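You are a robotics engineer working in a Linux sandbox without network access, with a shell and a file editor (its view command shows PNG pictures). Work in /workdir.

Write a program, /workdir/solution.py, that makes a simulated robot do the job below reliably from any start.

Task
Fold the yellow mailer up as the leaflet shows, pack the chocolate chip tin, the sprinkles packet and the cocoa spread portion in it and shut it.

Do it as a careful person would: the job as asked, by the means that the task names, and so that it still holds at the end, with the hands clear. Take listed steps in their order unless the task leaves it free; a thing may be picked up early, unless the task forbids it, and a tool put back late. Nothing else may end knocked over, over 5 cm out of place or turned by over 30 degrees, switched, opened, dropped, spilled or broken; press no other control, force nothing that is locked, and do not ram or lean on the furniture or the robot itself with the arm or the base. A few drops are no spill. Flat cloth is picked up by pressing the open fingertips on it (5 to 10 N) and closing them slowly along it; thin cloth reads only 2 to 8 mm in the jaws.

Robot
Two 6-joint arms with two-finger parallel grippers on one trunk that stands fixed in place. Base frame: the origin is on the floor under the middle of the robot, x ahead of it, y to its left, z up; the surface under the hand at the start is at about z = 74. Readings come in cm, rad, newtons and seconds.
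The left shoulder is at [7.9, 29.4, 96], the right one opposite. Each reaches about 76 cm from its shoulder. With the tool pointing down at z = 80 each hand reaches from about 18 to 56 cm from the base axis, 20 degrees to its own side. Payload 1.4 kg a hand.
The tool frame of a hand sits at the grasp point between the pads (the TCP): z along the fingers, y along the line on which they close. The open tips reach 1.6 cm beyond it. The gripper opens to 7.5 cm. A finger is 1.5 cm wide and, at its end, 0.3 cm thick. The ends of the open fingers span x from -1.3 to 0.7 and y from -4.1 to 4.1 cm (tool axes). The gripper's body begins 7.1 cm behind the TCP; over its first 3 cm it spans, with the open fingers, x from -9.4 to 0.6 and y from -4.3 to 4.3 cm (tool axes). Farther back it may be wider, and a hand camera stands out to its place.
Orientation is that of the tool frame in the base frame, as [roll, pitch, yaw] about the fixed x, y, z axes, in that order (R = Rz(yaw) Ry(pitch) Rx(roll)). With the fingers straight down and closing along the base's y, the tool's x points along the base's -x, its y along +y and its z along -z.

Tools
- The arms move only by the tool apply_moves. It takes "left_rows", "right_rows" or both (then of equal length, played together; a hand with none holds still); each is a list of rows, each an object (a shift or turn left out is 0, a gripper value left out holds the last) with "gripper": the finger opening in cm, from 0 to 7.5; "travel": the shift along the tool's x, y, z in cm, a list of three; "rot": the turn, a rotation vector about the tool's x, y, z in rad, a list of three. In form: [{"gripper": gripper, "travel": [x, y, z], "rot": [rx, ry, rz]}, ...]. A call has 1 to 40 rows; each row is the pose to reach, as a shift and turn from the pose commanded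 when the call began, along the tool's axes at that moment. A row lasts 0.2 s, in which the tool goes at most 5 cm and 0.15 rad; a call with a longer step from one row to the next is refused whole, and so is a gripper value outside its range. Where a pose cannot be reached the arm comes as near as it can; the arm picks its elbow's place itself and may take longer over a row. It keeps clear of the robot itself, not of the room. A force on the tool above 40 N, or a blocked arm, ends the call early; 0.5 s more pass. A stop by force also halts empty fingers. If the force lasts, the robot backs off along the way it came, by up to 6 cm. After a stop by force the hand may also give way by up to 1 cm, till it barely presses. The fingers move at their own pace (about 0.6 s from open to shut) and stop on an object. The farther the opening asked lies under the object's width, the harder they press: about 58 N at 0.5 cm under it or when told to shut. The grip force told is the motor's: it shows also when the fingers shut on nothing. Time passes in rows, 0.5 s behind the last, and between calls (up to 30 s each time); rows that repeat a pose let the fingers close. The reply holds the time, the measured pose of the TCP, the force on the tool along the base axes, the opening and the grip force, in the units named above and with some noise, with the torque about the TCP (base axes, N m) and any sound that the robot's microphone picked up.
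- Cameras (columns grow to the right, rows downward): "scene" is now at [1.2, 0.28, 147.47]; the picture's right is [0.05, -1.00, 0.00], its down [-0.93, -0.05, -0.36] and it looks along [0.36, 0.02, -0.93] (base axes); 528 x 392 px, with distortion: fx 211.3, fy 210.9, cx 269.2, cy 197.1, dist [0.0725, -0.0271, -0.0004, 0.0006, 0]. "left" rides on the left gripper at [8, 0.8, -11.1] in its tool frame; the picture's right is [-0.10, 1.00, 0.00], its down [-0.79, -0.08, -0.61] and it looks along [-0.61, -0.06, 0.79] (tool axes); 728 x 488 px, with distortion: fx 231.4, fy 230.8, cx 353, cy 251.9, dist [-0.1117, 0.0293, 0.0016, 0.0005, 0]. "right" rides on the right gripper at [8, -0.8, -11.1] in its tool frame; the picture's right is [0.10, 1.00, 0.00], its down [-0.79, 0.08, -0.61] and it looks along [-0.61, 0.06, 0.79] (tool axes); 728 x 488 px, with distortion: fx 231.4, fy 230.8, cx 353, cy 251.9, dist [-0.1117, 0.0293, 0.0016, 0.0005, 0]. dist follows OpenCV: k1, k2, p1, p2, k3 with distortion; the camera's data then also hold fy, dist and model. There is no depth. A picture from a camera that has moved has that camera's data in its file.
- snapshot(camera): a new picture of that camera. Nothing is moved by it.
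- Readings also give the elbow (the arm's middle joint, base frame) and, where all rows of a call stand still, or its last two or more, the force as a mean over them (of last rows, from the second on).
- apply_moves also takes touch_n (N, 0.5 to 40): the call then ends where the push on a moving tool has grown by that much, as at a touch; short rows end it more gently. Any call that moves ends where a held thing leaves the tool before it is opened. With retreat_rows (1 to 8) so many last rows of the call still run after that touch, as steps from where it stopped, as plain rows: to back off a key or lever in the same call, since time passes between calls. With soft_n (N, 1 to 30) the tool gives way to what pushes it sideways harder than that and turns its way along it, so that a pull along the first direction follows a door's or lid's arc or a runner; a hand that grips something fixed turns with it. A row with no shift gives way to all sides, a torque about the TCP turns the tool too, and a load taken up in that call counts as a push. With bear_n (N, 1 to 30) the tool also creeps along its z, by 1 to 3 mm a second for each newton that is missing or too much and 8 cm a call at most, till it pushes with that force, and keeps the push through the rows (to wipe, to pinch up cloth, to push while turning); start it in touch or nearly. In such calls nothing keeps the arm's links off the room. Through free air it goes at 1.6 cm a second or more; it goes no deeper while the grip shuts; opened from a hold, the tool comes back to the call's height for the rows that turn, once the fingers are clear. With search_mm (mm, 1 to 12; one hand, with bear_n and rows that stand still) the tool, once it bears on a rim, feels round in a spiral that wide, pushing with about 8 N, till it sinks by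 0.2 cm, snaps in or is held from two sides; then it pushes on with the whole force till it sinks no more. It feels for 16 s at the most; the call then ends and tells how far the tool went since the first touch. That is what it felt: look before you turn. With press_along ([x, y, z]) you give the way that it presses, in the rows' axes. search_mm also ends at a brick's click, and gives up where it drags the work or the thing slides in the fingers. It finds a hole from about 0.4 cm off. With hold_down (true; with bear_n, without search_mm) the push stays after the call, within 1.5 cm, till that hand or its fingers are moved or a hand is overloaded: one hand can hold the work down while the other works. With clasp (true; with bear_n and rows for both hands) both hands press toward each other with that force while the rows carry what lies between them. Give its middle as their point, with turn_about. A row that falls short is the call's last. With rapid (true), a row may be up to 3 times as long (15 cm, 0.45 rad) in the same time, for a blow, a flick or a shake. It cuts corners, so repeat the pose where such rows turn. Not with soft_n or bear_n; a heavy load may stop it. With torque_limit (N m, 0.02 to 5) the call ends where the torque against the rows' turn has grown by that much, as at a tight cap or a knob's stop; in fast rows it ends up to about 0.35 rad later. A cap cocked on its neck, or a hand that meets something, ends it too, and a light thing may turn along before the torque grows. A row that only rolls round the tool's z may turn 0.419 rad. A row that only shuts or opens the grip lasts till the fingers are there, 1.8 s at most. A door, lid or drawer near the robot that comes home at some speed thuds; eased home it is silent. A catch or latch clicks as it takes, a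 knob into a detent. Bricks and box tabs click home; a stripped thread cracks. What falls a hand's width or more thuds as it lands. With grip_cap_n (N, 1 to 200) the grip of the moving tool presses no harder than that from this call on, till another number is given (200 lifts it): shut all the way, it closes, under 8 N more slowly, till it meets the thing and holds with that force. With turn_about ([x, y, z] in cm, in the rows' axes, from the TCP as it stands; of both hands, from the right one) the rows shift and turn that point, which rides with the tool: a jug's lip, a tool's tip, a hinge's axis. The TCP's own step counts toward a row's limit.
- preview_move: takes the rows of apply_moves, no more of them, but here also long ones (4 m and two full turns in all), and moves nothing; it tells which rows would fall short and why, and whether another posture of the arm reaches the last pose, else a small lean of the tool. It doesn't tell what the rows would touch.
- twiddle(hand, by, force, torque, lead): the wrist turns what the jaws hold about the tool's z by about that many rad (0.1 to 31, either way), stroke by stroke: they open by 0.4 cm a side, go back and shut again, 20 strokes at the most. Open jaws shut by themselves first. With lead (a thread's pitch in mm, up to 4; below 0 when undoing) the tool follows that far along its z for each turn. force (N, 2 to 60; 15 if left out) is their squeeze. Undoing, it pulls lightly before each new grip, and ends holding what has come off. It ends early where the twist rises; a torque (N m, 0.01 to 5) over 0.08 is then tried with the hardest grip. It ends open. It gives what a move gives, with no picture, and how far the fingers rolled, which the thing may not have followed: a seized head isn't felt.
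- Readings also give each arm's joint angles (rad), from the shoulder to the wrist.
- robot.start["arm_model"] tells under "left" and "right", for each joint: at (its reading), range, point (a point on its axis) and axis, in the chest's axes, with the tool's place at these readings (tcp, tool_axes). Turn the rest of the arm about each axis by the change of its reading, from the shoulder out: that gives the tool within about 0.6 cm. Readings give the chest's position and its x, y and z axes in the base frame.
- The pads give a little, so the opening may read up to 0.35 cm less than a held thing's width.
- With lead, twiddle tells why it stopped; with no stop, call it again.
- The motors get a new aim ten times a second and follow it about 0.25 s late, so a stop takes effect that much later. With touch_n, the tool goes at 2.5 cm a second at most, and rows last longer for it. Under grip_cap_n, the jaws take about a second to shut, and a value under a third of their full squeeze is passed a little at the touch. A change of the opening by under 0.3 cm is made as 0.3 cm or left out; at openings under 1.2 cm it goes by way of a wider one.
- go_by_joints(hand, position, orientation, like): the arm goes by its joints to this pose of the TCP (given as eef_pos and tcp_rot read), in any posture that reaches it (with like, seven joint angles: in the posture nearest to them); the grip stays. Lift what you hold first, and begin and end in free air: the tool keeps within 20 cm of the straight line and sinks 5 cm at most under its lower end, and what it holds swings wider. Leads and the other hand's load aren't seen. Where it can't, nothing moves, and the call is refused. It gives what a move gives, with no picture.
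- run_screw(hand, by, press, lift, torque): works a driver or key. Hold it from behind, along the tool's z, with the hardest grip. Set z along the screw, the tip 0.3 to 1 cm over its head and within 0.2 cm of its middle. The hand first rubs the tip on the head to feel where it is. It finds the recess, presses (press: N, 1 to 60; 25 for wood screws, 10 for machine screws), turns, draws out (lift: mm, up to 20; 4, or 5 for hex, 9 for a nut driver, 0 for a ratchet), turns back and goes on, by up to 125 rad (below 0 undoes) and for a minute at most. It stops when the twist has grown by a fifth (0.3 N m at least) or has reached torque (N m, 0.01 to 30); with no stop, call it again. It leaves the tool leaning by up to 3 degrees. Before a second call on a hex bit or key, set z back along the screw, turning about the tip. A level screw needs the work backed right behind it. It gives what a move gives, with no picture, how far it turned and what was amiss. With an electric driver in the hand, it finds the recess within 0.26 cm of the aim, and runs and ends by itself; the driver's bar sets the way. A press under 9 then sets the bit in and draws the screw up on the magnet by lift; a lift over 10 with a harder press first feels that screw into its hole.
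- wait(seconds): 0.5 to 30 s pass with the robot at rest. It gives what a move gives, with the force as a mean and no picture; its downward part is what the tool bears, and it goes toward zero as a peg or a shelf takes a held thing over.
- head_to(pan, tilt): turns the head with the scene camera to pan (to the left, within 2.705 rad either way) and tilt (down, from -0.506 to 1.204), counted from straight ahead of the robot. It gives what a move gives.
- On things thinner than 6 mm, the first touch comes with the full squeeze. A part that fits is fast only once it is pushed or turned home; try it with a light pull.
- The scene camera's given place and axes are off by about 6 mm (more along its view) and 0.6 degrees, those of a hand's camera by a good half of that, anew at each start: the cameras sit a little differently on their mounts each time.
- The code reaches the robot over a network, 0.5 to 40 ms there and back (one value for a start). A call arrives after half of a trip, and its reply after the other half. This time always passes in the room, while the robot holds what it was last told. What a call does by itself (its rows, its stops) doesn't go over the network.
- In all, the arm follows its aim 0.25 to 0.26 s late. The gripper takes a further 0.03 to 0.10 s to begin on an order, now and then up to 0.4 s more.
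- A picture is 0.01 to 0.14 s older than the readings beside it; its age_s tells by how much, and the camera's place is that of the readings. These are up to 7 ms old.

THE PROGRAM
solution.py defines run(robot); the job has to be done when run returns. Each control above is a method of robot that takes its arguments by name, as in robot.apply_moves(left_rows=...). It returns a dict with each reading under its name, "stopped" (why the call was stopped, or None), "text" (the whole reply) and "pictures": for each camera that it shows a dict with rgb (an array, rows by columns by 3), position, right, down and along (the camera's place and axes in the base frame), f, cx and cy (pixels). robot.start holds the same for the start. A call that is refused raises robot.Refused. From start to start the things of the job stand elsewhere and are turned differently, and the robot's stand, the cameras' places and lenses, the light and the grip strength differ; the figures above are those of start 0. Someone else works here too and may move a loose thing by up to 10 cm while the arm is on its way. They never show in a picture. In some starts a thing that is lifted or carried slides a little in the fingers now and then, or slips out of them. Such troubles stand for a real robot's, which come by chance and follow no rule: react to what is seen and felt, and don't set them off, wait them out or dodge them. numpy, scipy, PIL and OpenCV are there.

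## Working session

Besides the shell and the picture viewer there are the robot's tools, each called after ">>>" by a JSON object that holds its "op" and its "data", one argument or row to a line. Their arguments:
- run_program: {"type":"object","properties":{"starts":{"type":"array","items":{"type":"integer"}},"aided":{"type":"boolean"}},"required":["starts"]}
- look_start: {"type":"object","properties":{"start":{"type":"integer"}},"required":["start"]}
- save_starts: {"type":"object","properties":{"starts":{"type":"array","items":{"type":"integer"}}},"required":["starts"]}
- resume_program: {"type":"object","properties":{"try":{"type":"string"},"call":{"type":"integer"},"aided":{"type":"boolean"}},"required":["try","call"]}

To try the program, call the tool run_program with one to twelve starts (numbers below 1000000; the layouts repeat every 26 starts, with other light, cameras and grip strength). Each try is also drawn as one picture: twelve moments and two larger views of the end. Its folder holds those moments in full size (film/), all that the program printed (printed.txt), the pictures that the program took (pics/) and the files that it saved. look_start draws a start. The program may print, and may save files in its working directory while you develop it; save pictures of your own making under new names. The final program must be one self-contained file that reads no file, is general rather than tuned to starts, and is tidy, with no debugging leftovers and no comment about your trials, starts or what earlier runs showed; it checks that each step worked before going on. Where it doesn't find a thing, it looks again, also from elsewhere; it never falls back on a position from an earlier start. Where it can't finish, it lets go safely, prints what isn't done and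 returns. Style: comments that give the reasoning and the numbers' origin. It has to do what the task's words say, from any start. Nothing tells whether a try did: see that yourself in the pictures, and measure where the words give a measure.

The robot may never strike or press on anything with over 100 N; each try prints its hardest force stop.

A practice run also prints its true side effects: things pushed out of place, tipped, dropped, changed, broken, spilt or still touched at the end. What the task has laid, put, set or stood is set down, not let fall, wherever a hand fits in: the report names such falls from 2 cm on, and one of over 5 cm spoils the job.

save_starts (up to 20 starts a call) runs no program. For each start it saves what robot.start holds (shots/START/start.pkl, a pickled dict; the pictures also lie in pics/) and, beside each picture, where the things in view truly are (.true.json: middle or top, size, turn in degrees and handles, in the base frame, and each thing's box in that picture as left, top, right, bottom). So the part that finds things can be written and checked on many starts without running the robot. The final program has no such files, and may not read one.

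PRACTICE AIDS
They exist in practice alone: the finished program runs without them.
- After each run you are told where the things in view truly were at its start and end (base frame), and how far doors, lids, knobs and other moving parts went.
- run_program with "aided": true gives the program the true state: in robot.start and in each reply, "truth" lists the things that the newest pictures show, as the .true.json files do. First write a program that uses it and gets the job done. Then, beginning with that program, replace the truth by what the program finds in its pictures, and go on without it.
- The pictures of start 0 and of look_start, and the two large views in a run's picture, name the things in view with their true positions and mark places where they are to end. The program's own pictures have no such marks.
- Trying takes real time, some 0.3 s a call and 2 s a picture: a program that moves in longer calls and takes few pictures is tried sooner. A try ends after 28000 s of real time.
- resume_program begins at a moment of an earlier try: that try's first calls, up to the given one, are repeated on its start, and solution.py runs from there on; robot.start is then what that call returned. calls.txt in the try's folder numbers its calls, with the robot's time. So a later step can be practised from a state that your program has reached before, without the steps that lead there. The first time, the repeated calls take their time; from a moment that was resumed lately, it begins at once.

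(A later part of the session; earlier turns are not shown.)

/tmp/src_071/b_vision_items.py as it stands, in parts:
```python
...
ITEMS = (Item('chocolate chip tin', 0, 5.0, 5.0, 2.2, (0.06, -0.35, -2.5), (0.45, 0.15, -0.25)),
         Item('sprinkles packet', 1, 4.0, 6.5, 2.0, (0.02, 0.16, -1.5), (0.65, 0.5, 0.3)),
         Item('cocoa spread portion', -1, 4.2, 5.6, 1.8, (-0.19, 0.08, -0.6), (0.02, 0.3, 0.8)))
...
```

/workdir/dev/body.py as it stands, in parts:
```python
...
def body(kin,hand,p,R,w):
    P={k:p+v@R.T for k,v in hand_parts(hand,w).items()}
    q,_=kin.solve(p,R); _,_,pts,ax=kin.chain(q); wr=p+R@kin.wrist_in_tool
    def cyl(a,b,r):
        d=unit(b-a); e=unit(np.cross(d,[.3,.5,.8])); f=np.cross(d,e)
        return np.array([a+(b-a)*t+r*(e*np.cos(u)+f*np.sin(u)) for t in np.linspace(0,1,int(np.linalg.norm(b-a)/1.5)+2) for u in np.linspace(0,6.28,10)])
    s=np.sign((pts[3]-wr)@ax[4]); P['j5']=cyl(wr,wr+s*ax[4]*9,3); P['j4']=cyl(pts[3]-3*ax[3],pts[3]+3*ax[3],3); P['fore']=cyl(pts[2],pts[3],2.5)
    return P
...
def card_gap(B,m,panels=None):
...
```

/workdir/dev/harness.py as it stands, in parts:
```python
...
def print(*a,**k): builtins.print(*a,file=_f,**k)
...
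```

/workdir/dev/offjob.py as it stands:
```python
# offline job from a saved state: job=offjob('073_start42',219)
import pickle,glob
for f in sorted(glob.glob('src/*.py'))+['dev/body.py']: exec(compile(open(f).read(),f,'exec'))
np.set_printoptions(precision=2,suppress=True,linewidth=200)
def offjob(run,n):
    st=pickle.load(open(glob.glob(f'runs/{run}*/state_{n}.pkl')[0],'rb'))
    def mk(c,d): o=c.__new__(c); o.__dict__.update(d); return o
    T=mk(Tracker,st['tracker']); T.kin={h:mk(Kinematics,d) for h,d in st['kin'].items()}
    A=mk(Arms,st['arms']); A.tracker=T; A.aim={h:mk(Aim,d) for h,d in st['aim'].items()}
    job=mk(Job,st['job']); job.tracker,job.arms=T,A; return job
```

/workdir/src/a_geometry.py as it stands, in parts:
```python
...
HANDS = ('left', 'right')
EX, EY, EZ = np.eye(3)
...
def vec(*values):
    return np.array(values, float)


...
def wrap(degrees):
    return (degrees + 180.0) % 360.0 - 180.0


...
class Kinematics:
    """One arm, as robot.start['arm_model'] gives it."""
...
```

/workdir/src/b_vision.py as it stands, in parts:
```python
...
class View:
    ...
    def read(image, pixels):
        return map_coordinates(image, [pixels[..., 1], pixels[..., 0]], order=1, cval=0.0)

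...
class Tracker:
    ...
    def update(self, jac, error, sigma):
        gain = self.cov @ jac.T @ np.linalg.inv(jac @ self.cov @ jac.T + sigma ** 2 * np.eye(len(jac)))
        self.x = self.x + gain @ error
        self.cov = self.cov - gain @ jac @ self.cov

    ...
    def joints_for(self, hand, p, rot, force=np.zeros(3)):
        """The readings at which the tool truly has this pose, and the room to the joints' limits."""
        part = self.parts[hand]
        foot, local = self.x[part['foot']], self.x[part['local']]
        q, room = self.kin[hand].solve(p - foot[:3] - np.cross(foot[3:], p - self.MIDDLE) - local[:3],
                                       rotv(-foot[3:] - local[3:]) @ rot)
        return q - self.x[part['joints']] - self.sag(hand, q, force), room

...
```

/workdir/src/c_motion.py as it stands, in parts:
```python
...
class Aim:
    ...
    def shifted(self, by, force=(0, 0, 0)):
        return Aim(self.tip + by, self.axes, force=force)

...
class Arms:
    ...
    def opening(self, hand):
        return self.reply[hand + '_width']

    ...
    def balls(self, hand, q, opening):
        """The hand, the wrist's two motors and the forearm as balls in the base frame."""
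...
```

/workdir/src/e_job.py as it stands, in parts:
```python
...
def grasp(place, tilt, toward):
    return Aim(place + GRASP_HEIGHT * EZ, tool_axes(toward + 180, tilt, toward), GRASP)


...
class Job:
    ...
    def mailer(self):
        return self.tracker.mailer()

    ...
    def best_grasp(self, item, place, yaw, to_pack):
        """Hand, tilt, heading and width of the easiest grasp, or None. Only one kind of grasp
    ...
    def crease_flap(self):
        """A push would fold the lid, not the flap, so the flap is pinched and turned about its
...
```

View /workdir/v/a.png

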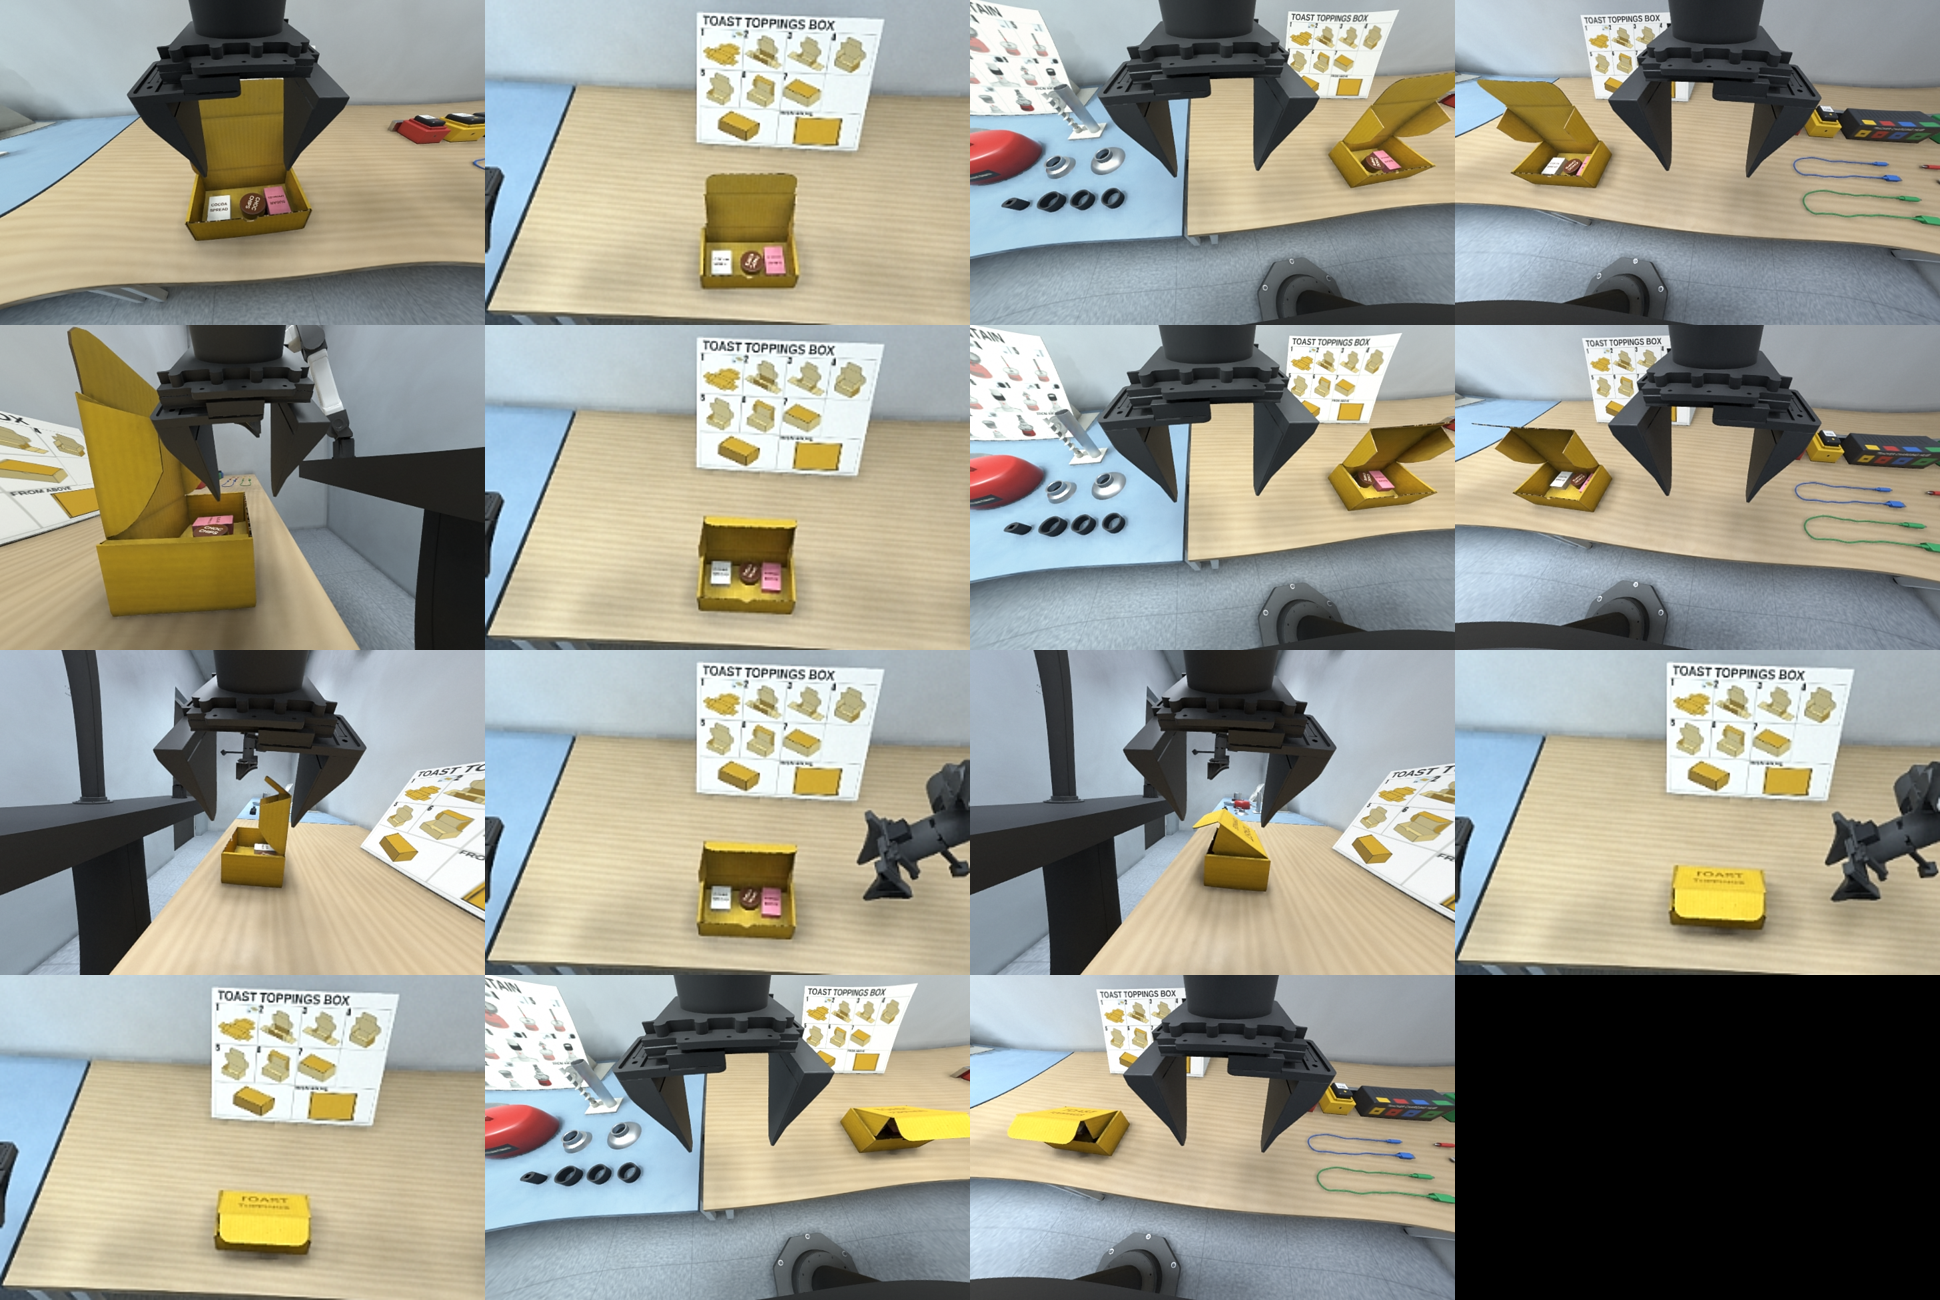

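```bash
cd /workdir && cat > /tmp/a.py <<'E'
exec(open('dev/replay.py').read())
import re as _re
for run in sorted(glob.glob('runs/084_*'))+sorted(glob.glob('runs/081_*')):
    txt=open(run+'/out.txt').read()
    m=_re.search(r'^8 #(\d+)',txt,_re.M); m2=_re.search(r'^9 #(\d+)',txt,_re.M)
    if not m or not m2: continue
    a,b=int(m[1]),int(m2[1])
    log=pickle.load(open(run+'/log.pkl','rb'))
    st=pickle.load(open(run+f'/state_{a}.pkl','rb'))
    def mk(c,dd): o=c.__new__(c); o.__dict__.update(dd); return o
    T=mk(Tracker,st['tracker']); T.kin={h:mk(Kinematics,k) for h,k in st['kin'].items()}
    out=[]
    for e,e2 in zip(log,log[1:]):
        if a<=e['n']<=b-3:
            T.x=e2['x']; out.append(f"{e['n']}{e['camera'][0]}:{e['ang']['back']:.0f}{'' if 'back' in e['fresh'] else '?'}/{T.mailer().angles['back']:.0f}")
    print(run[5:],' '.join(out[:14]))
E
python3 /tmp/a.py
```

```text
084_start52 376r:70?/86 389r:86/87 392r:86/87 405r:85/90
084_start54 368r:71?/86 381r:86/87 384r:86/87 397r:86/90
084_start60 429r:67?/86 442r:86/87 445r:86/86 458r:83/82 475s:82?/82 476l:82?/82 477r:82?/86 490r:85/86 493r:85/86 506r:83/90
084_start63 351r:70?/86 364r:86/87 367r:86/86 380r:86/90
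084_start64 352r:70?/86 365r:85/87 368r:85/86 381r:85/90
084_start65 370r:69?/86 383r:86/86 386r:86/86 399r:85/90
084_start67 393r:69?/86 406r:86/87 409r:86/87 422r:84/90
084_start69 394r:67?/86 407r:87/88 410r:87/88 423r:82/82 440s:82?/82 441l:82?/82 442r:82?/86 455r:86/87 458r:86/87 471r:82/90
081_start52 220r:70?/86 227r:86/87 229r:86/86 236r:86/86 254s:84?/86 255l:84?/86 256r:84?/86 263r:91/91 265r:91/91 268r:90/90
081_start54 231r:68?/86 238r:87/88 240r:87/87 247r:85/86 266s:86?/86 267l:86?/86 268r:86?/86 275r:86/86 277r:86/86 280r:86/86
081_start55 244r:69?/86 251r:85/85 253r:85/85 260r:85/90
081_start56 228r:69?/86 235r:86/87 237r:86/86 244r:86/90
081_start57 212r:69?/86 219r:87/88 221r:87/87 228r:85/90
081_start59 236r:68?/86 243r:86/87 245r:86/86 252r:85/90
081_start63 217r:69?/86 224r:86/87 226r:86/86 233r:86/90
```

```bash
cd /workdir && cat dev/mock.py; cat dev/body.py | head -50; sed -n 765,800p runs/084_start69/calls.txt | cut -c1-220
```

```text
# smoke test: python3 dev/mock.py START..   (kinematic robot, vision stubbed)
import pickle,glob,json,sys,traceback
for f in sorted(glob.glob('src/*.py')): exec(compile(open(f).read(),f,'exec'))
class R:
    class Refused(Exception): pass
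    def __init__(s,n):
        s.start=pickle.load(open(f'shots/{n}/start.pkl','rb')); s.r=dict(s.start,text='click click',stopped=None); s.n=0; s.w=None
    def apply_moves(s,**k):
        s.n+=1
        for h in HANDS:
            if h+'_rows' in k:
                q=np.zeros(7); q[Kinematics.JOINTS]=job.arms.goal[h]; s.r[h+'_joint angles']=q
                assert all(0<=r.get('gripper',0)<=7.5 for r in k[h+'_rows'])
                s.r[h+'_width']=max(k[h+'_rows'][-1].get('gripper',s.r[h+'_width']),s.w or 0)
        return s.r
    def preview_move(s,**k): return {'text':''}
    def snapshot(s,camera): return s.start
    def wait(s,**k): return s.r
Tracker.fit=Tracker.survey=Tracker.find_fingertips=lambda *a:1
for n in sys.argv[1:]:
    tr={x['name']:x for f in glob.glob(f'shots/{n}/pics/*.true.json') for x in (lambda j:j if isinstance(j,list) else j['things'])(json.load(open(f)))}
    where={it.name:(vec(*tr[it.name]['centre'][:2],74),tr[it.name]['yaw']) for it in ITEMS}
    search_mailer=lambda v,m,y:(m,1); find_item=lambda v,it,*a:where[it.name]
    job=Job(R(n)); out=[]
    def slide(c,y,f=job.slide):
        p=job.plan_slide(job.mailer,c,y); f(c,y); (a,_),(b,_)=p.values(); d=bearing(a[-1]-b[-1])-bearing(a[0]-b[0]); m=job.mailer
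        job.tracker.expect_pose(a[-1]+turn(EZ,d)@(m.centre-a[0]),m.yaw+d,1,1); out.append('s')
    def bg(it,p,y,tp,f=job.best_grasp):
        r=f(it,p,y,tp)
        if sys._getframe(1).f_code.co_name=='pick_up' and r: job.robot.w=r[3]; job.cur=(it,y-r[2]); out.append(f'{it.name[:4]}:{r[1]}/{wrap(r[2]):.0f}/{r[3]}')
        return r
    def sd(h,aim,z,f=job.set_down):
        f(h,aim,z); p=aim.p+aim.axes@GRASP; where[job.cur[0].name]=(vec(*p[:2],74),job.cur[1]+bearing(-aim.axes[:,0])); job.robot.w=None; out.append(f'>{p[0]:.0f},{p[1]:.0f}')
    job.slide,job.best_grasp,job.set_down=slide,bg,sd
    for i,(w,act,done) in enumerate(job.plan()):
        try:
            if not done(): act()
            if i==0: m=tr['yellow mailer']; job.tracker.expect_pose(m['centre'],m['yaw'],1,1)
            job.take_stock()
        except Failed as e: out.append(f'\n   FAIL {w}: {e} {[f.name for f in traceback.extract_tb(e.__traceback__)][1:-1]}\n')
    print(n,round(job.edge),job.robot.n,*out)
# rough solid model of a hand as points (tool frame) + wrist/forearm spheres; dev only
def _box(x0,x1,y0,y1,z0,z1,d=1.0):
    g=np.stack(np.meshgrid(*[np.linspace(a,b,max(2,int((b-a)/d)+2)) for a,b in((x0,x1),(y0,y1),(z0,z1))],indexing='ij'),-1)
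    m=np.ones(g.shape[:3],bool); m[1:-1,1:-1,1:-1]=False; return g[m]
def hand_parts(hand,w):
    P={}
    for s in(1,-1):
        pts=[]
        for z in np.arange(1.6,-6.1,-.4):
            x0=np.interp(-z,[-1.6,.4,6],[-.4,-2,-8.5]); th=np.interp(-z,[-1.6,.4,6],[.3,.7,2.5])
            for x in np.linspace(x0,.6,max(2,int((.6-x0)/.8)+2)):
                pts+=[(x,s*w/2,z),(x,s*(w/2+th),z)]
        P['f'+'-+'[s>0]]=np.array(pts)
    h=max(4.3,w/2+2.5); P['plate']=_box(-9.4,.7,-h,h,-9,-6)
    P['motor']=np.array([(-4.4+2.9*np.cos(a),2.9*np.sin(a),z) for a in np.linspace(0,6.28,12) for z in np.arange(-20,-8.9,1.2)])
    sy=.8 if hand=='left' else -.8
    P['cam']=np.r_[_box(7.8,10.2,sy-1.2,sy+1.2,-13.5,-11.1),[(x,sy,-12.3) for x in np.arange(-1,8,1.)]]
    return P
def body(kin,hand,p,R,w):
    P={k:p+v@R.T for k,v in hand_parts(hand,w).items()}
    q,_=kin.solve(p,R); _,_,pts,ax=kin.chain(q); wr=p+R@kin.wrist_in_tool
    def cyl(a,b,r):
        d=unit(b-a); e=unit(np.cross(d,[.3,.5,.8])); f=np.cross(d,e)
        return np.array([a+(b-a)*t+r*(e*np.cos(u)+f*np.sin(u)) for t in np.linspace(0,1,int(np.linalg.norm(b-a)/1.5)+2) for u in np.linspace(0,6.28,10)])
    s=np.sign((pts[3]-wr)@ax[4]); P['j5']=cyl(wr,wr+s*ax[4]*9,3); P['j4']=cyl(pts[3]-3*ax[3],pts[3]+3*ax[3],3); P['fore']=cyl(pts[2],pts[3],2.5)
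    return P
def gap(A,B,skip=()):
    from scipy.spatial import cKDTree
    best=(99,None,None)
    for kb,b in B.items():
        if kb[0:2] in skip: continue
        t=cKDTree(b)
        for ka,a in A.items():
            if ka[0:2] in skip: continue
            d=t.query(a)[0].min()
            if d<best[0]: best=(round(d,1),ka,kb)
    return best
def card_gap(B,m,panels=None):
    out={}
    for name,panel in PANELS.items():
        if panels and name not in panels: continue
        o,R=m.frames[name]
        for k,pts in B.items():
            l=(pts-o)@R; out_=np.maximum((l@panel.normals.T-panel.offsets).max(1),0); d=np.hypot(out_,l[:,2]).min()
            out[k,name]=d
    return out
765 901.3 s snapshot
766 902.0 s preview_move
767 907.5 s apply_moves
768 907.5 s snapshot
769 907.6 s preview_move
770 909.2 s apply_moves
771 909.2 s preview_move
772 910.5 s apply_moves
773 910.6 s preview_move
774 915.9 s apply_moves
775 916.0 s preview_move
776 917.9 s apply_moves
777 917.9 s preview_move
778 919.6 s apply_moves
779 919.7 s preview_move
780 925.2 s apply_moves
781 928.8 s wait
782 928.8 s preview_move
783 931.7 s apply_moves
784 931.8 s preview_move
785 933.3 s apply_moves
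786 933.4 s preview_move
787 934.9 s apply_moves
788 935.0 s preview_move
789 941.9 s apply_moves
790 941.9 s preview_move
791 943.6 s apply_moves
792 943.6 s preview_move
793 944.9 s apply_moves
794 945.1 s preview_move
795 950.8 s apply_moves
796 950.8 s snapshot
797 950.9 s snapshot
798 950.9 s snapshot
799 951.6 s preview_move
800 958.2 s apply_moves
```

```bash
cd /workdir && cat src/a_geometry.py
```

```text
import cmath
import math
import re
from contextlib import suppress
from functools import partial

import cv2
import numpy as np
from scipy.ndimage import map_coordinates
from scipy.spatial.transform import Rotation

# Units are cm, N and degrees; joint angles and rotation vectors are in rad.
TABLE = 74.0
HANDS = ('left', 'right')
EX, EY, EZ = np.eye(3)


class Failed(Exception):
    """A step could not be made to work."""


class Blocked(Failed):
    """A move was ended before the arm would have met the robot itself or the end of a joint."""


class Slipped(Failed):
    """The robot ended a move because what lay between the fingers lost touch with them."""


def vec(*values):
    return np.array(values, float)


def unit(v):
    return v / (np.linalg.norm(v, axis=-1, keepdims=True) + 1e-12)


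def rotv(w):
    angle = np.sqrt(w[0] * w[0] + w[1] * w[1] + w[2] * w[2])
    if angle < 1e-12:
        return np.eye(3)
    x, y, z = np.asarray(w) / angle
    k = np.array([[0, -z, y], [z, 0, -x], [-y, x, 0]])
    return np.eye(3) + np.sin(angle) * k + (1 - np.cos(angle)) * k @ k


def logr(rot):
    return Rotation.from_matrix(rot).as_rotvec()


def turn(axis, degrees):
    return rotv(np.radians(degrees) * np.asarray(axis))


def wrap(degrees):
    return (degrees + 180.0) % 360.0 - 180.0


def sind(degrees):
    return np.sin(np.radians(degrees))


def cosd(degrees):
    return np.cos(np.radians(degrees))


def heading(degrees):
    return vec(cosd(degrees), sind(degrees), 0)


def bearing(v):
    return np.degrees(np.arctan2(v[1], v[0]))


class Kinematics:
    """One arm, as robot.start['arm_model'] gives it."""
    JOINTS = [0, 1, 3, 4, 5, 6]     # the third of the seven readings never moves

    def __init__(self, start, hand):
        model = start['arm_model'][hand]
        origin, axes = np.array(start['chest position']), np.array(start['chest axes'])
        self.zero = np.array(model['at'])[self.JOINTS]
        self.limits = np.array(model['range'])[self.JOINTS]
        self.points = np.array(model['point'])[self.JOINTS] @ axes + origin
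        self.axes = unit(np.array(model['axis'])[self.JOINTS] @ axes)
        self.tcp = np.array(model['tcp']) @ axes + origin
        self.tool = Rotation.from_matrix((np.array(model['tool_axes']) @ axes).T).as_matrix()
        # For the closed-form solution: joints 2 to 4 swing in one upright plane, in which points are
        # complex numbers, and the last two axes cross in the wrist.
        up = self.axes[0] * np.sign(self.axes[0][2])
        self.plane = np.array([unit(np.cross(self.axes[1], up)), self.axes[1], up])
        wrist = self.points[5] + self.axes[5] * ((self.points[4] - self.points[5]) @ self.axes[5])
        self.wrist_in_tool = (wrist - self.tcp) @ self.tool
        self.knots = [complex(*(self.plane @ (p - self.points[0]))[::2])
                      for p in (*self.points[1:4], wrist)]
        self.hand = self.plane @ self.tool
        self.fifth = self.plane @ self.axes[4]

    def chain(self, q):
        """TCP, tool axes, and each joint's point and axis."""
        rot, shift, points, axes = np.eye(3), np.zeros(3), [], []
        for point, axis, angle in zip(self.points, self.axes, q - self.zero):
            points.append(rot @ point + shift)
            axes.append(rot @ axis)
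            step = rotv(axis * angle)
            shift = shift + rot @ (point - step @ point)
            rot = rot @ step
        return rot @ self.tcp + shift, rot @ self.tool, np.array(points), np.array(axes)

    def pose(self, q):
        return self.chain(q)[:2]

    def jacobian(self, q):
        p, rot, points, axes = self.chain(q)
        return p, rot, np.vstack([np.cross(axes, p - points).T, axes.T])

    def solve(self, p, rot):
        """Joint angles for a pose, and the room left to the nearest limit (below 0: out of reach)."""
        x, y, z = self.plane @ (p + rot @ self.wrist_in_tool - self.points[0])
        swing = math.atan2(y, x)
        hand = rotv((0, 0, -swing)) @ self.plane @ rot
        pitch = complex(*hand[::2, 2]) / complex(*self.hand[::2, 2])
        pitch /= abs(pitch) + 1e-12
        shoulder, elbow, cuff, wrist = self.knots
        upper, fore = elbow - shoulder, cuff - elbow
        span = complex(math.hypot(x, y), z) + (cuff - wrist) * pitch - shoulder
        cos = (abs(span) ** 2 - abs(upper) ** 2 - abs(fore) ** 2) / (2 * abs(upper) * abs(fore))
        bend = cmath.rect(1, -math.acos(min(1, max(-1, cos)))) / (fore / upper) * abs(fore / upper)
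        lift = cmath.phase(span / (upper + fore * bend))
        fifth = complex(*self.fifth[::2]) * pitch
        across, before = hand[0] * fifth.real + hand[2] * fifth.imag, self.fifth @ self.hand
        q = self.zero + (
            swing * np.sign(self.axes[0][2]), -lift, -cmath.phase(bend),
            lift + cmath.phase(bend) - cmath.phase(pitch),
            (math.asin(min(1, max(-1, hand[1, 2]))) - math.asin(self.hand[1, 2]))
            * np.sign(np.cross(self.fifth, self.hand[:, 2])[1]),
            (math.atan2(before[1], before[0]) - math.atan2(across[1], across[0]))
            * np.sign(self.axes[5] @ self.tool[:, 2]))
        middle = self.limits.mean(1)
        q = (q - middle + np.pi) % (2 * np.pi) - np.pi + middle
        return q, min((q - self.limits[:, 0]).min(), (self.limits[:, 1] - q).min(), 3 * (0.95 - cos))


# ---------------------------------------------------------------- the mailer
# The blank, measured in rectified hand-camera pictures. Its frame lies in the middle of the floor
# panel: u runs along the length, v toward the lid. Paired panels are keyed by (name, sign of u).
CARD = 0.15
HALF_LENGTH, HALF_DEPTH, HEIGHT = 9.57, 5.6, 6.0


def lay_out_blank():
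    """For each panel: its parent, a point of its crease, the way it sticks out, its outline."""
    def both(half):
        return half + [(-u, v) for u, v in half[::-1]]

    panels = {
        'floor': (None, (0, 0), (0, 1), both([(9.57, -5.6), (9.57, 5.6)])),
        'front': ('floor', (0, -5.6), (0, -1), both([(9.35, -11.5), (9.35, -5.6)])),
        'back': ('floor', (0, 5.6), (0, 1), both([(9.35, 5.6), (9.35, 11.6)])),
        'lid': ('back', (0, 11.6), (0, 1), both([(8.75, 11.6), (8.75, 22.57)])),
        'flap': ('lid', (0, 22.57), (0, 1),
                 both([(8.17, 22.57), (8.17, 26.2), (7.6, 27.5), (6.3, 28.08)])),
    }
    ear = [(9.35, 5.8), (13.9, 5.8), (14.3, 6.2), (14.3, 9.83), (11.93, 11.23), (9.35, 11.42)]
    wing = [(8.75, 11.75), (10, 12.05), (11, 12.67), (12, 13.67), (13, 15), (13.77, 16.4),
            (13.77, 20.27), (8.75, 22)]
    for s in (1, -1):
        for name, parent, outline in (
                ('front ear', 'front', [(u, -v) for u, v in ear]),
                ('back ear', 'back', ear),
                ('wing', 'lid', wing),
                ('outer', 'floor', [(9.57, -5.63), (15.6, -5.63), (15.6, 5.63), (9.57, 5.63)]),
                ('rim', ('outer', s), [(15.6, -5.33), (16.05, -5.33), (16.05, 5.33), (15.6, 5.33)]),
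                ('inner', ('rim', s),
                 [(16.05, -5.33), (21.8, -5.08), (21.8, 5.08), (16.05, 5.33)])):
            panels[name, s] = (parent, (s * outline[0][0], 0), (s, 0),
                               [(s * u, v) for u, v in outline])
    return panels


class Panel:
    def __init__(self, parent, crease, out, outline):
        self.parent = parent
        self.crease, self.out = vec(*crease, 0), vec(*out, 0)
        self.axis = np.cross(self.out, EZ)      # a positive angle folds the panel up
        corners = np.c_[np.array(outline, float), np.zeros(len(outline))]
        if np.cross(corners[1] - corners[0], corners[2] - corners[1])[2] < 0:
            corners = corners[::-1]
        self.corners = corners
        self.sides = np.roll(corners, -1, 0) - corners
        self.normals = unit(np.cross(self.sides, EZ))
        self.offsets = (self.normals * corners).sum(1)
        self.area = np.cross(corners, self.sides)[:, 2].sum() / 2


PANELS = {name: Panel(*spec) for name, spec in lay_out_blank().items()}
HINGES = list(PANELS)[1:]


def lineage(name):
    """The hinges that move a panel."""
    return [] if name == 'floor' else lineage(PANELS[name].parent) + [name]


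class Mailer:
    """The blank at a place, with its creases at given angles."""

    def __init__(self, centre, axes, angles):
        self.centre, self.axes, self.angles = centre, axes, angles
        self.yaw = bearing(axes[:, 0])
        self.frames = {'floor': (centre, axes)}
        for name in HINGES:
            panel = PANELS[name]
            origin, rot = self.frames[panel.parent]
            folded = rot @ turn(panel.axis, angles[name])
            self.frames[name] = (origin + (rot - folded) @ panel.crease, folded)

    def at(self, u, v, z=0.0):
        return self.centre + self.axes @ vec(u, v, z)

    def on(self, name, points):
        """Where points of a panel, given as they lie in the flat blank, now are."""
        origin, rot = self.frames[name]
        return origin + np.asarray(points, float) @ rot.T

    def outline(self, name):
        return self.on(name, PANELS[name].corners)

    def bent(self, angles):
        return Mailer(self.centre, self.axes, {**self.angles, **angles})

    def moved(self, centre, yaw):
        return Mailer(vec(centre[0], centre[1], self.centre[2]), turn(EZ, yaw), self.angles)

    def distance(self, points):
        """From each point to the nearest panel."""
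        nearest = np.full(len(points), np.inf)
        for name, panel in PANELS.items():
            origin, rot = self.frames[name]
            local = (points - origin) @ rot
            beside = np.maximum((local @ panel.normals.T - panel.offsets).max(1), 0)
            nearest = np.minimum(nearest, np.hypot(beside, local[:, 2]))
        return nearest

    def trace(self, eye, targets):
        """The first panel (-1: none) on the ray to each target, and its depth (the target's is 1)."""
        first, depth = np.full(len(targets), -1), np.full(len(targets), np.inf)
        for i, (name, panel) in enumerate(PANELS.items()):
            origin, rot = self.frames[name]
            start, rays = (eye - origin) @ rot, (targets - eye) @ rot
            t = -start[2] / np.where(abs(rays[:, 2]) < 1e-9, 1e-9, rays[:, 2])
            inside = ((start + t[:, None] * rays) @ panel.normals.T <= panel.offsets).all(1)
            hit = inside & (t > 0) & (t < depth)
            first[hit], depth[hit] = i, t[hit]
        return first, depth
```

```bash
cd /workdir && cat > dev/offrun.py <<'E'
# offline: run a job method from a saved state, log each commanded aim. usage: job,rows=prepare(run,n)
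exec(open('dev/offjob.py').read())
import sys
def prepare(run,n):
    job=offjob(run,n); A=job.arms; rows=[]
    class R:
        class Refused(Exception): pass
        def apply_moves(s,**k):
            for h in HANDS:
                if h+'_rows' in k:
                    q=np.zeros(7); q[Kinematics.JOINTS]=A.goal[h]; A.reply[h+'_joint angles']=q
                    A.reply[h+'_width']=k[h+'_rows'][-1].get('gripper',A.reply[h+'_width'])
            return A.reply
        def preview_move(s,**k): return {'text':''}
        def wait(s,**k): return A.reply
    A.reply=dict(text='',stopped=None)
    for h in HANDS:
        q=np.zeros(7); q[Kinematics.JOINTS]=A.goal[h]; A.reply[h+'_joint angles']=q; A.reply[h+'_width']=7.5
    job.robot=A.robot=R(); job.look=job.glance=lambda *a:None; A.view=lambda c:None; job.tracker.survey=job.tracker.choose=lambda *a:None
    cf=A.command_for
    def command_for(h,aim):
        f=sys._getframe(1); names=[]
        while f and len(names)<8: names.append(f.f_code.co_name); f=f.f_back
        rows.append((h,aim,A.opening(h),job.mailer,[x for x in names if x not in('<listcomp>','move','<module>')][:3])); return cf(h,aim)
    A.command_for=command_for
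    return job,rows
E
cat > /tmp/a.py <<'E'
exec(open('dev/offrun.py').read())
for run,n in (('084_start69',765),('084_start63',660),('084_start52',697)):
    job,rows=prepare(run,n); job.crease_flap(); print(run,job.mailer.centre,job.mailer.yaw)
    best={}
    for h,aim,w,m,names in rows:
        if 'turn_flap' in names: continue
        g=card_gap(body(job.tracker.kin[h],h,aim.p,aim.axes,7.5 if 'stand_by' in names else 5),m,[('wing',-1),'lid','flap'])
        for (k,p),d in g.items():
            key=(h,names[0],names[1] if len(names)>1 else '',p)
            if d<best.get(key,(9,))[0]: best[key]=(round(d,1),k)
    for k,v in best.items():
        if v[0]<3: print('  ',k,v)
E
python3 /tmp/a.py
```

```text
084_start69 [41.66 -2.55 74.08] -86.98720501339902
   ('left', 'swing', 'take_wall', ('wing', -1)) (np.float64(1.5), 'f+')
   ('left', 'take_wall', 'hold_wall', ('wing', -1)) (np.float64(1.3), 'f+')
   ('right', 'crease_flap', '', 'flap') (np.float64(1.2), 'f-')
   ('left', 'leave_wall', 'crease_flap', 'flap') (np.float64(1.2), 'plate')
   ('left', 'leave_wall', 'crease_flap', ('wing', -1)) (np.float64(1.0), 'plate')
084_start63 [41.69  0.27 74.08] -91.89843343635418
   ('left', 'swing', 'take_wall', ('wing', -1)) (np.float64(1.4), 'f+')
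   ('left', 'take_wall', 'hold_wall', ('wing', -1)) (np.float64(1.3), 'f+')
   ('right', 'crease_flap', '', 'flap') (np.float64(1.2), 'f-')
   ('left', 'leave_wall', 'crease_flap', 'flap') (np.float64(1.3), 'plate')
   ('left', 'leave_wall', 'crease_flap', ('wing', -1)) (np.float64(1.1), 'plate')
084_start52 [41.03  0.75 74.08] -95.98153169633642
   ('left', 'swing', 'take_wall', ('wing', -1)) (np.float64(0.9), 'f+')
   ('left', 'take_wall', 'hold_wall', ('wing', -1)) (np.float64(1.1), 'plate')
   ('right', 'crease_flap', '', 'flap') (np.float64(1.2), 'f-')
   ('left', 'leave_wall', 'crease_flap', 'flap') (np.float64(1.2), 'plate')
   ('left', 'leave_wall', 'crease_flap', ('wing', -1)) (np.float64(1.0), 'plate')
```

```bash
cd /workdir && grep -n "clearance(" src/*.py; cat src/b_vision_items.py; cat > /tmp/a.py <<'E'
exec(open('dev/offrun.py').read())
job,rows=prepare('084_start60',633); it=ITEMS[1]; pl=vec(30.6-.4,-40.5,74)
print(job.best_grasp(it,pl,75,False),job.best_grasp(it,pl,75,True))
A=job.arms
for tilt in (30,15,0,45):
  for way in (0,90,180,270):
    aim=grasp(pl,tilt,75+way); o=[]
    for z in (0,3.5,5):
        a=aim.shifted(z*EZ); q,room=job.tracker.joints_for('right',a.p,a.axes); p,r=A.balls('right',q,7.5)
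        o+=[round(room,2),round((np.hypot(np.maximum(p[:,0]-16.3,0),np.maximum(p[:,2]-86,0))-r).min(),1)]
    print(tilt,wrap(75+way),*o)
E
python3 /tmp/a.py
```

```text
src/c_motion.py:112:    def clearance(self, hand, q, opening, mailer, other=None):
src/c_motion.py:250:        enough = min([2.5] + [self.clearance(hand, q, opening, mailer) - 0.3 for q in (start, end)])
src/c_motion.py:256:            gap = min(self.clearance(hand, q, opening, mailer) for q in path)
src/e_job.py:175:        return min(room, 0.4) if room > 0.06 and self.arms.clearance(hand, q, OPEN, self.mailer) > 1 else 0


# ---------------------------------------------------------------- the things to pack
class Item:
    """Its place in the box's row, its size, and the bounds of its colour (see against_wood)."""

    def __init__(self, name, slot, width, length, height, low, high):
        self.name, self.slot, self.width, self.length, self.height = name, slot, width, length, height
        self.low, self.high, self.round = low, high, width == length
        self.radius = width / 2 if self.round else 0.9      # corners look this round in a picture
        self.core = np.array([(a * (width / 2 - self.radius), b * (length / 2 - self.radius), 0)
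                              for a in (-1, 1) for b in (-1, 1)])


ITEMS = (Item('chocolate chip tin', 0, 5.0, 5.0, 2.2, (0.06, -0.35, -2.5), (0.45, 0.15, -0.25)),
         Item('sprinkles packet', 1, 4.0, 6.5, 2.0, (0.02, 0.16, -1.5), (0.65, 0.5, 0.3)),
         Item('cocoa spread portion', -1, 4.2, 5.6, 1.8, (-0.19, 0.08, -0.6), (0.02, 0.3, 0.8)))


def against_wood(view):
    """Each pixel's redness, blueness and brightness (logarithms of red / green, blue / green and
    green), less those of the wooden top. That takes out the light and the camera's colour cast."""
    red, green, blue = np.log(view.smooth + 8).transpose(2, 0, 1)
    colour = np.dstack([red - green, blue - green, green])
    wooden = (view.yellow > 0.07) & (view.yellow < 0.42) & (view.light > DARK)
    top, seen = view.from_above(np.dstack([colour, wooden]), np.arange(40, 70), np.arange(-48, 45))
    wood = top[seen & (top[..., 3] > 0.9), :3]
    if not len(wood):
        raise Failed('the table is not in view')
    return colour - np.median(wood, 0)


def fit_outline(item, points, eye):
    """Misfit, middle and yaw of the item whose top and foot, seen from the eye, fill this outline."""
    ways = np.array([heading(a) for a in range(0, 360, 10)])
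    extent = (points @ ways.T).max(0) - item.radius + 0.1
    # The third unknown lets a blurred outline lie a little outside or inside all round.
    design, middle, fits = ways + EZ, points.mean(0), []
    shrink = item.height / (eye[2] - TABLE)
    for yaw in range(0, 1 if item.round else 180):
        top = middle + item.core @ turn(EZ, yaw).T
        error = extent - (np.r_[top, top + shrink * (eye - top)] @ ways.T).max(0)
        step = np.linalg.lstsq(design, error, rcond=None)[0]
        fits.append((np.hypot((error - design @ step).std(), 0.5 * step[2]), vec(*(middle + step)[:2], TABLE), yaw))
    return min(fits, key=lambda fit: fit[0])


def patches(view, item):
    """Outlines, at the height of its top, of the item's colour where it lies on wood or card."""
    cell, top = 0.15, TABLE + item.height
    xs, ys = np.arange(22, 82, cell), np.arange(-65, 65, cell)
    colour, seen = view.from_above(against_wood(view), xs, ys, top)
    ground = (abs(colour[..., 0]) < 0.25) & (colour[..., 1] < 0.07) & (colour[..., 2] > -1.6)
    mask = (seen & ((colour > item.low) & (colour < item.high)).all(2)).astype(np.uint8)
    # Closing fills the print on the item; opening removes the coloured fringes of other things.
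    for operation, size in ((cv2.MORPH_CLOSE, 9), (cv2.MORPH_OPEN, 7)):
        mask = cv2.morphologyEx(mask, operation, cv2.getStructuringElement(cv2.MORPH_ELLIPSE, (size, size)))
    for contour in cv2.findContours(mask, cv2.RETR_EXTERNAL, cv2.CHAIN_APPROX_NONE)[0]:
        hull = cv2.convexHull(contour)[:, 0]
        around = contour[:, 0] + 1.2 / cell * unit(contour[:, 0] - hull.mean(0))
        if 8 < cv2.contourArea(hull) * cell ** 2 < 60 and view.read(1.0 * ground, around).mean() > 0.45:
            yield np.c_[xs[hull[:, 1]], ys[hull[:, 0]], [top] * len(hull)]


def find_item(view, item):
    """Middle and yaw of the patch that has the item's shape to within 3 mm, if there is one."""
    fits = [fit_outline(item, outline, view.eye) for outline in patches(view, item)]
    best = min(fits, key=lambda fit: fit[0], default=(1,))
    return best[1:] if best[0] < 0.3 else None
('right', 15, 345, 4.0) None
30 75.0 0.06 6.7 0.06 6.7 0.06 6.9
30 165.0 -0.95 8.5 -0.95 9.3 -0.95 9.7
30 -105.0 0.46 7.0 0.46 7.5 0.46 7.7
30 -15.0 0.24 -2.1 0.29 -2.1 0.32 -0.9
15 75.0 0.28 7.2 0.28 7.3 0.28 7.6
15 165.0 -0.91 5.9 -0.91 6.4 -0.91 7.1
15 -105.0 0.59 6.2 0.63 6.8 0.66 7.1
15 -15.0 0.51 -0.1 0.55 1.7 0.58 3.1
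0 75.0 0.48 7.5 0.48 7.9 0.48 8.1
0 165.0 -0.86 3.5 -0.86 3.7 -0.86 4.2
0 -105.0 0.65 5.6 0.69 5.7 0.71 6.1
0 -15.0 0.78 3.5 0.82 5.8 0.84 7.0
45 75.0 -0.19 6.2 -0.19 6.2 -0.19 6.2
45 165.0 -0.99 11.4 -0.99 11.4 -0.99 11.6
45 -105.0 0.21 7.7 0.21 8.0 0.21 8.3
45 -15.0 -0.0 -2.1 0.03 -2.1 0.06 -2.1
```

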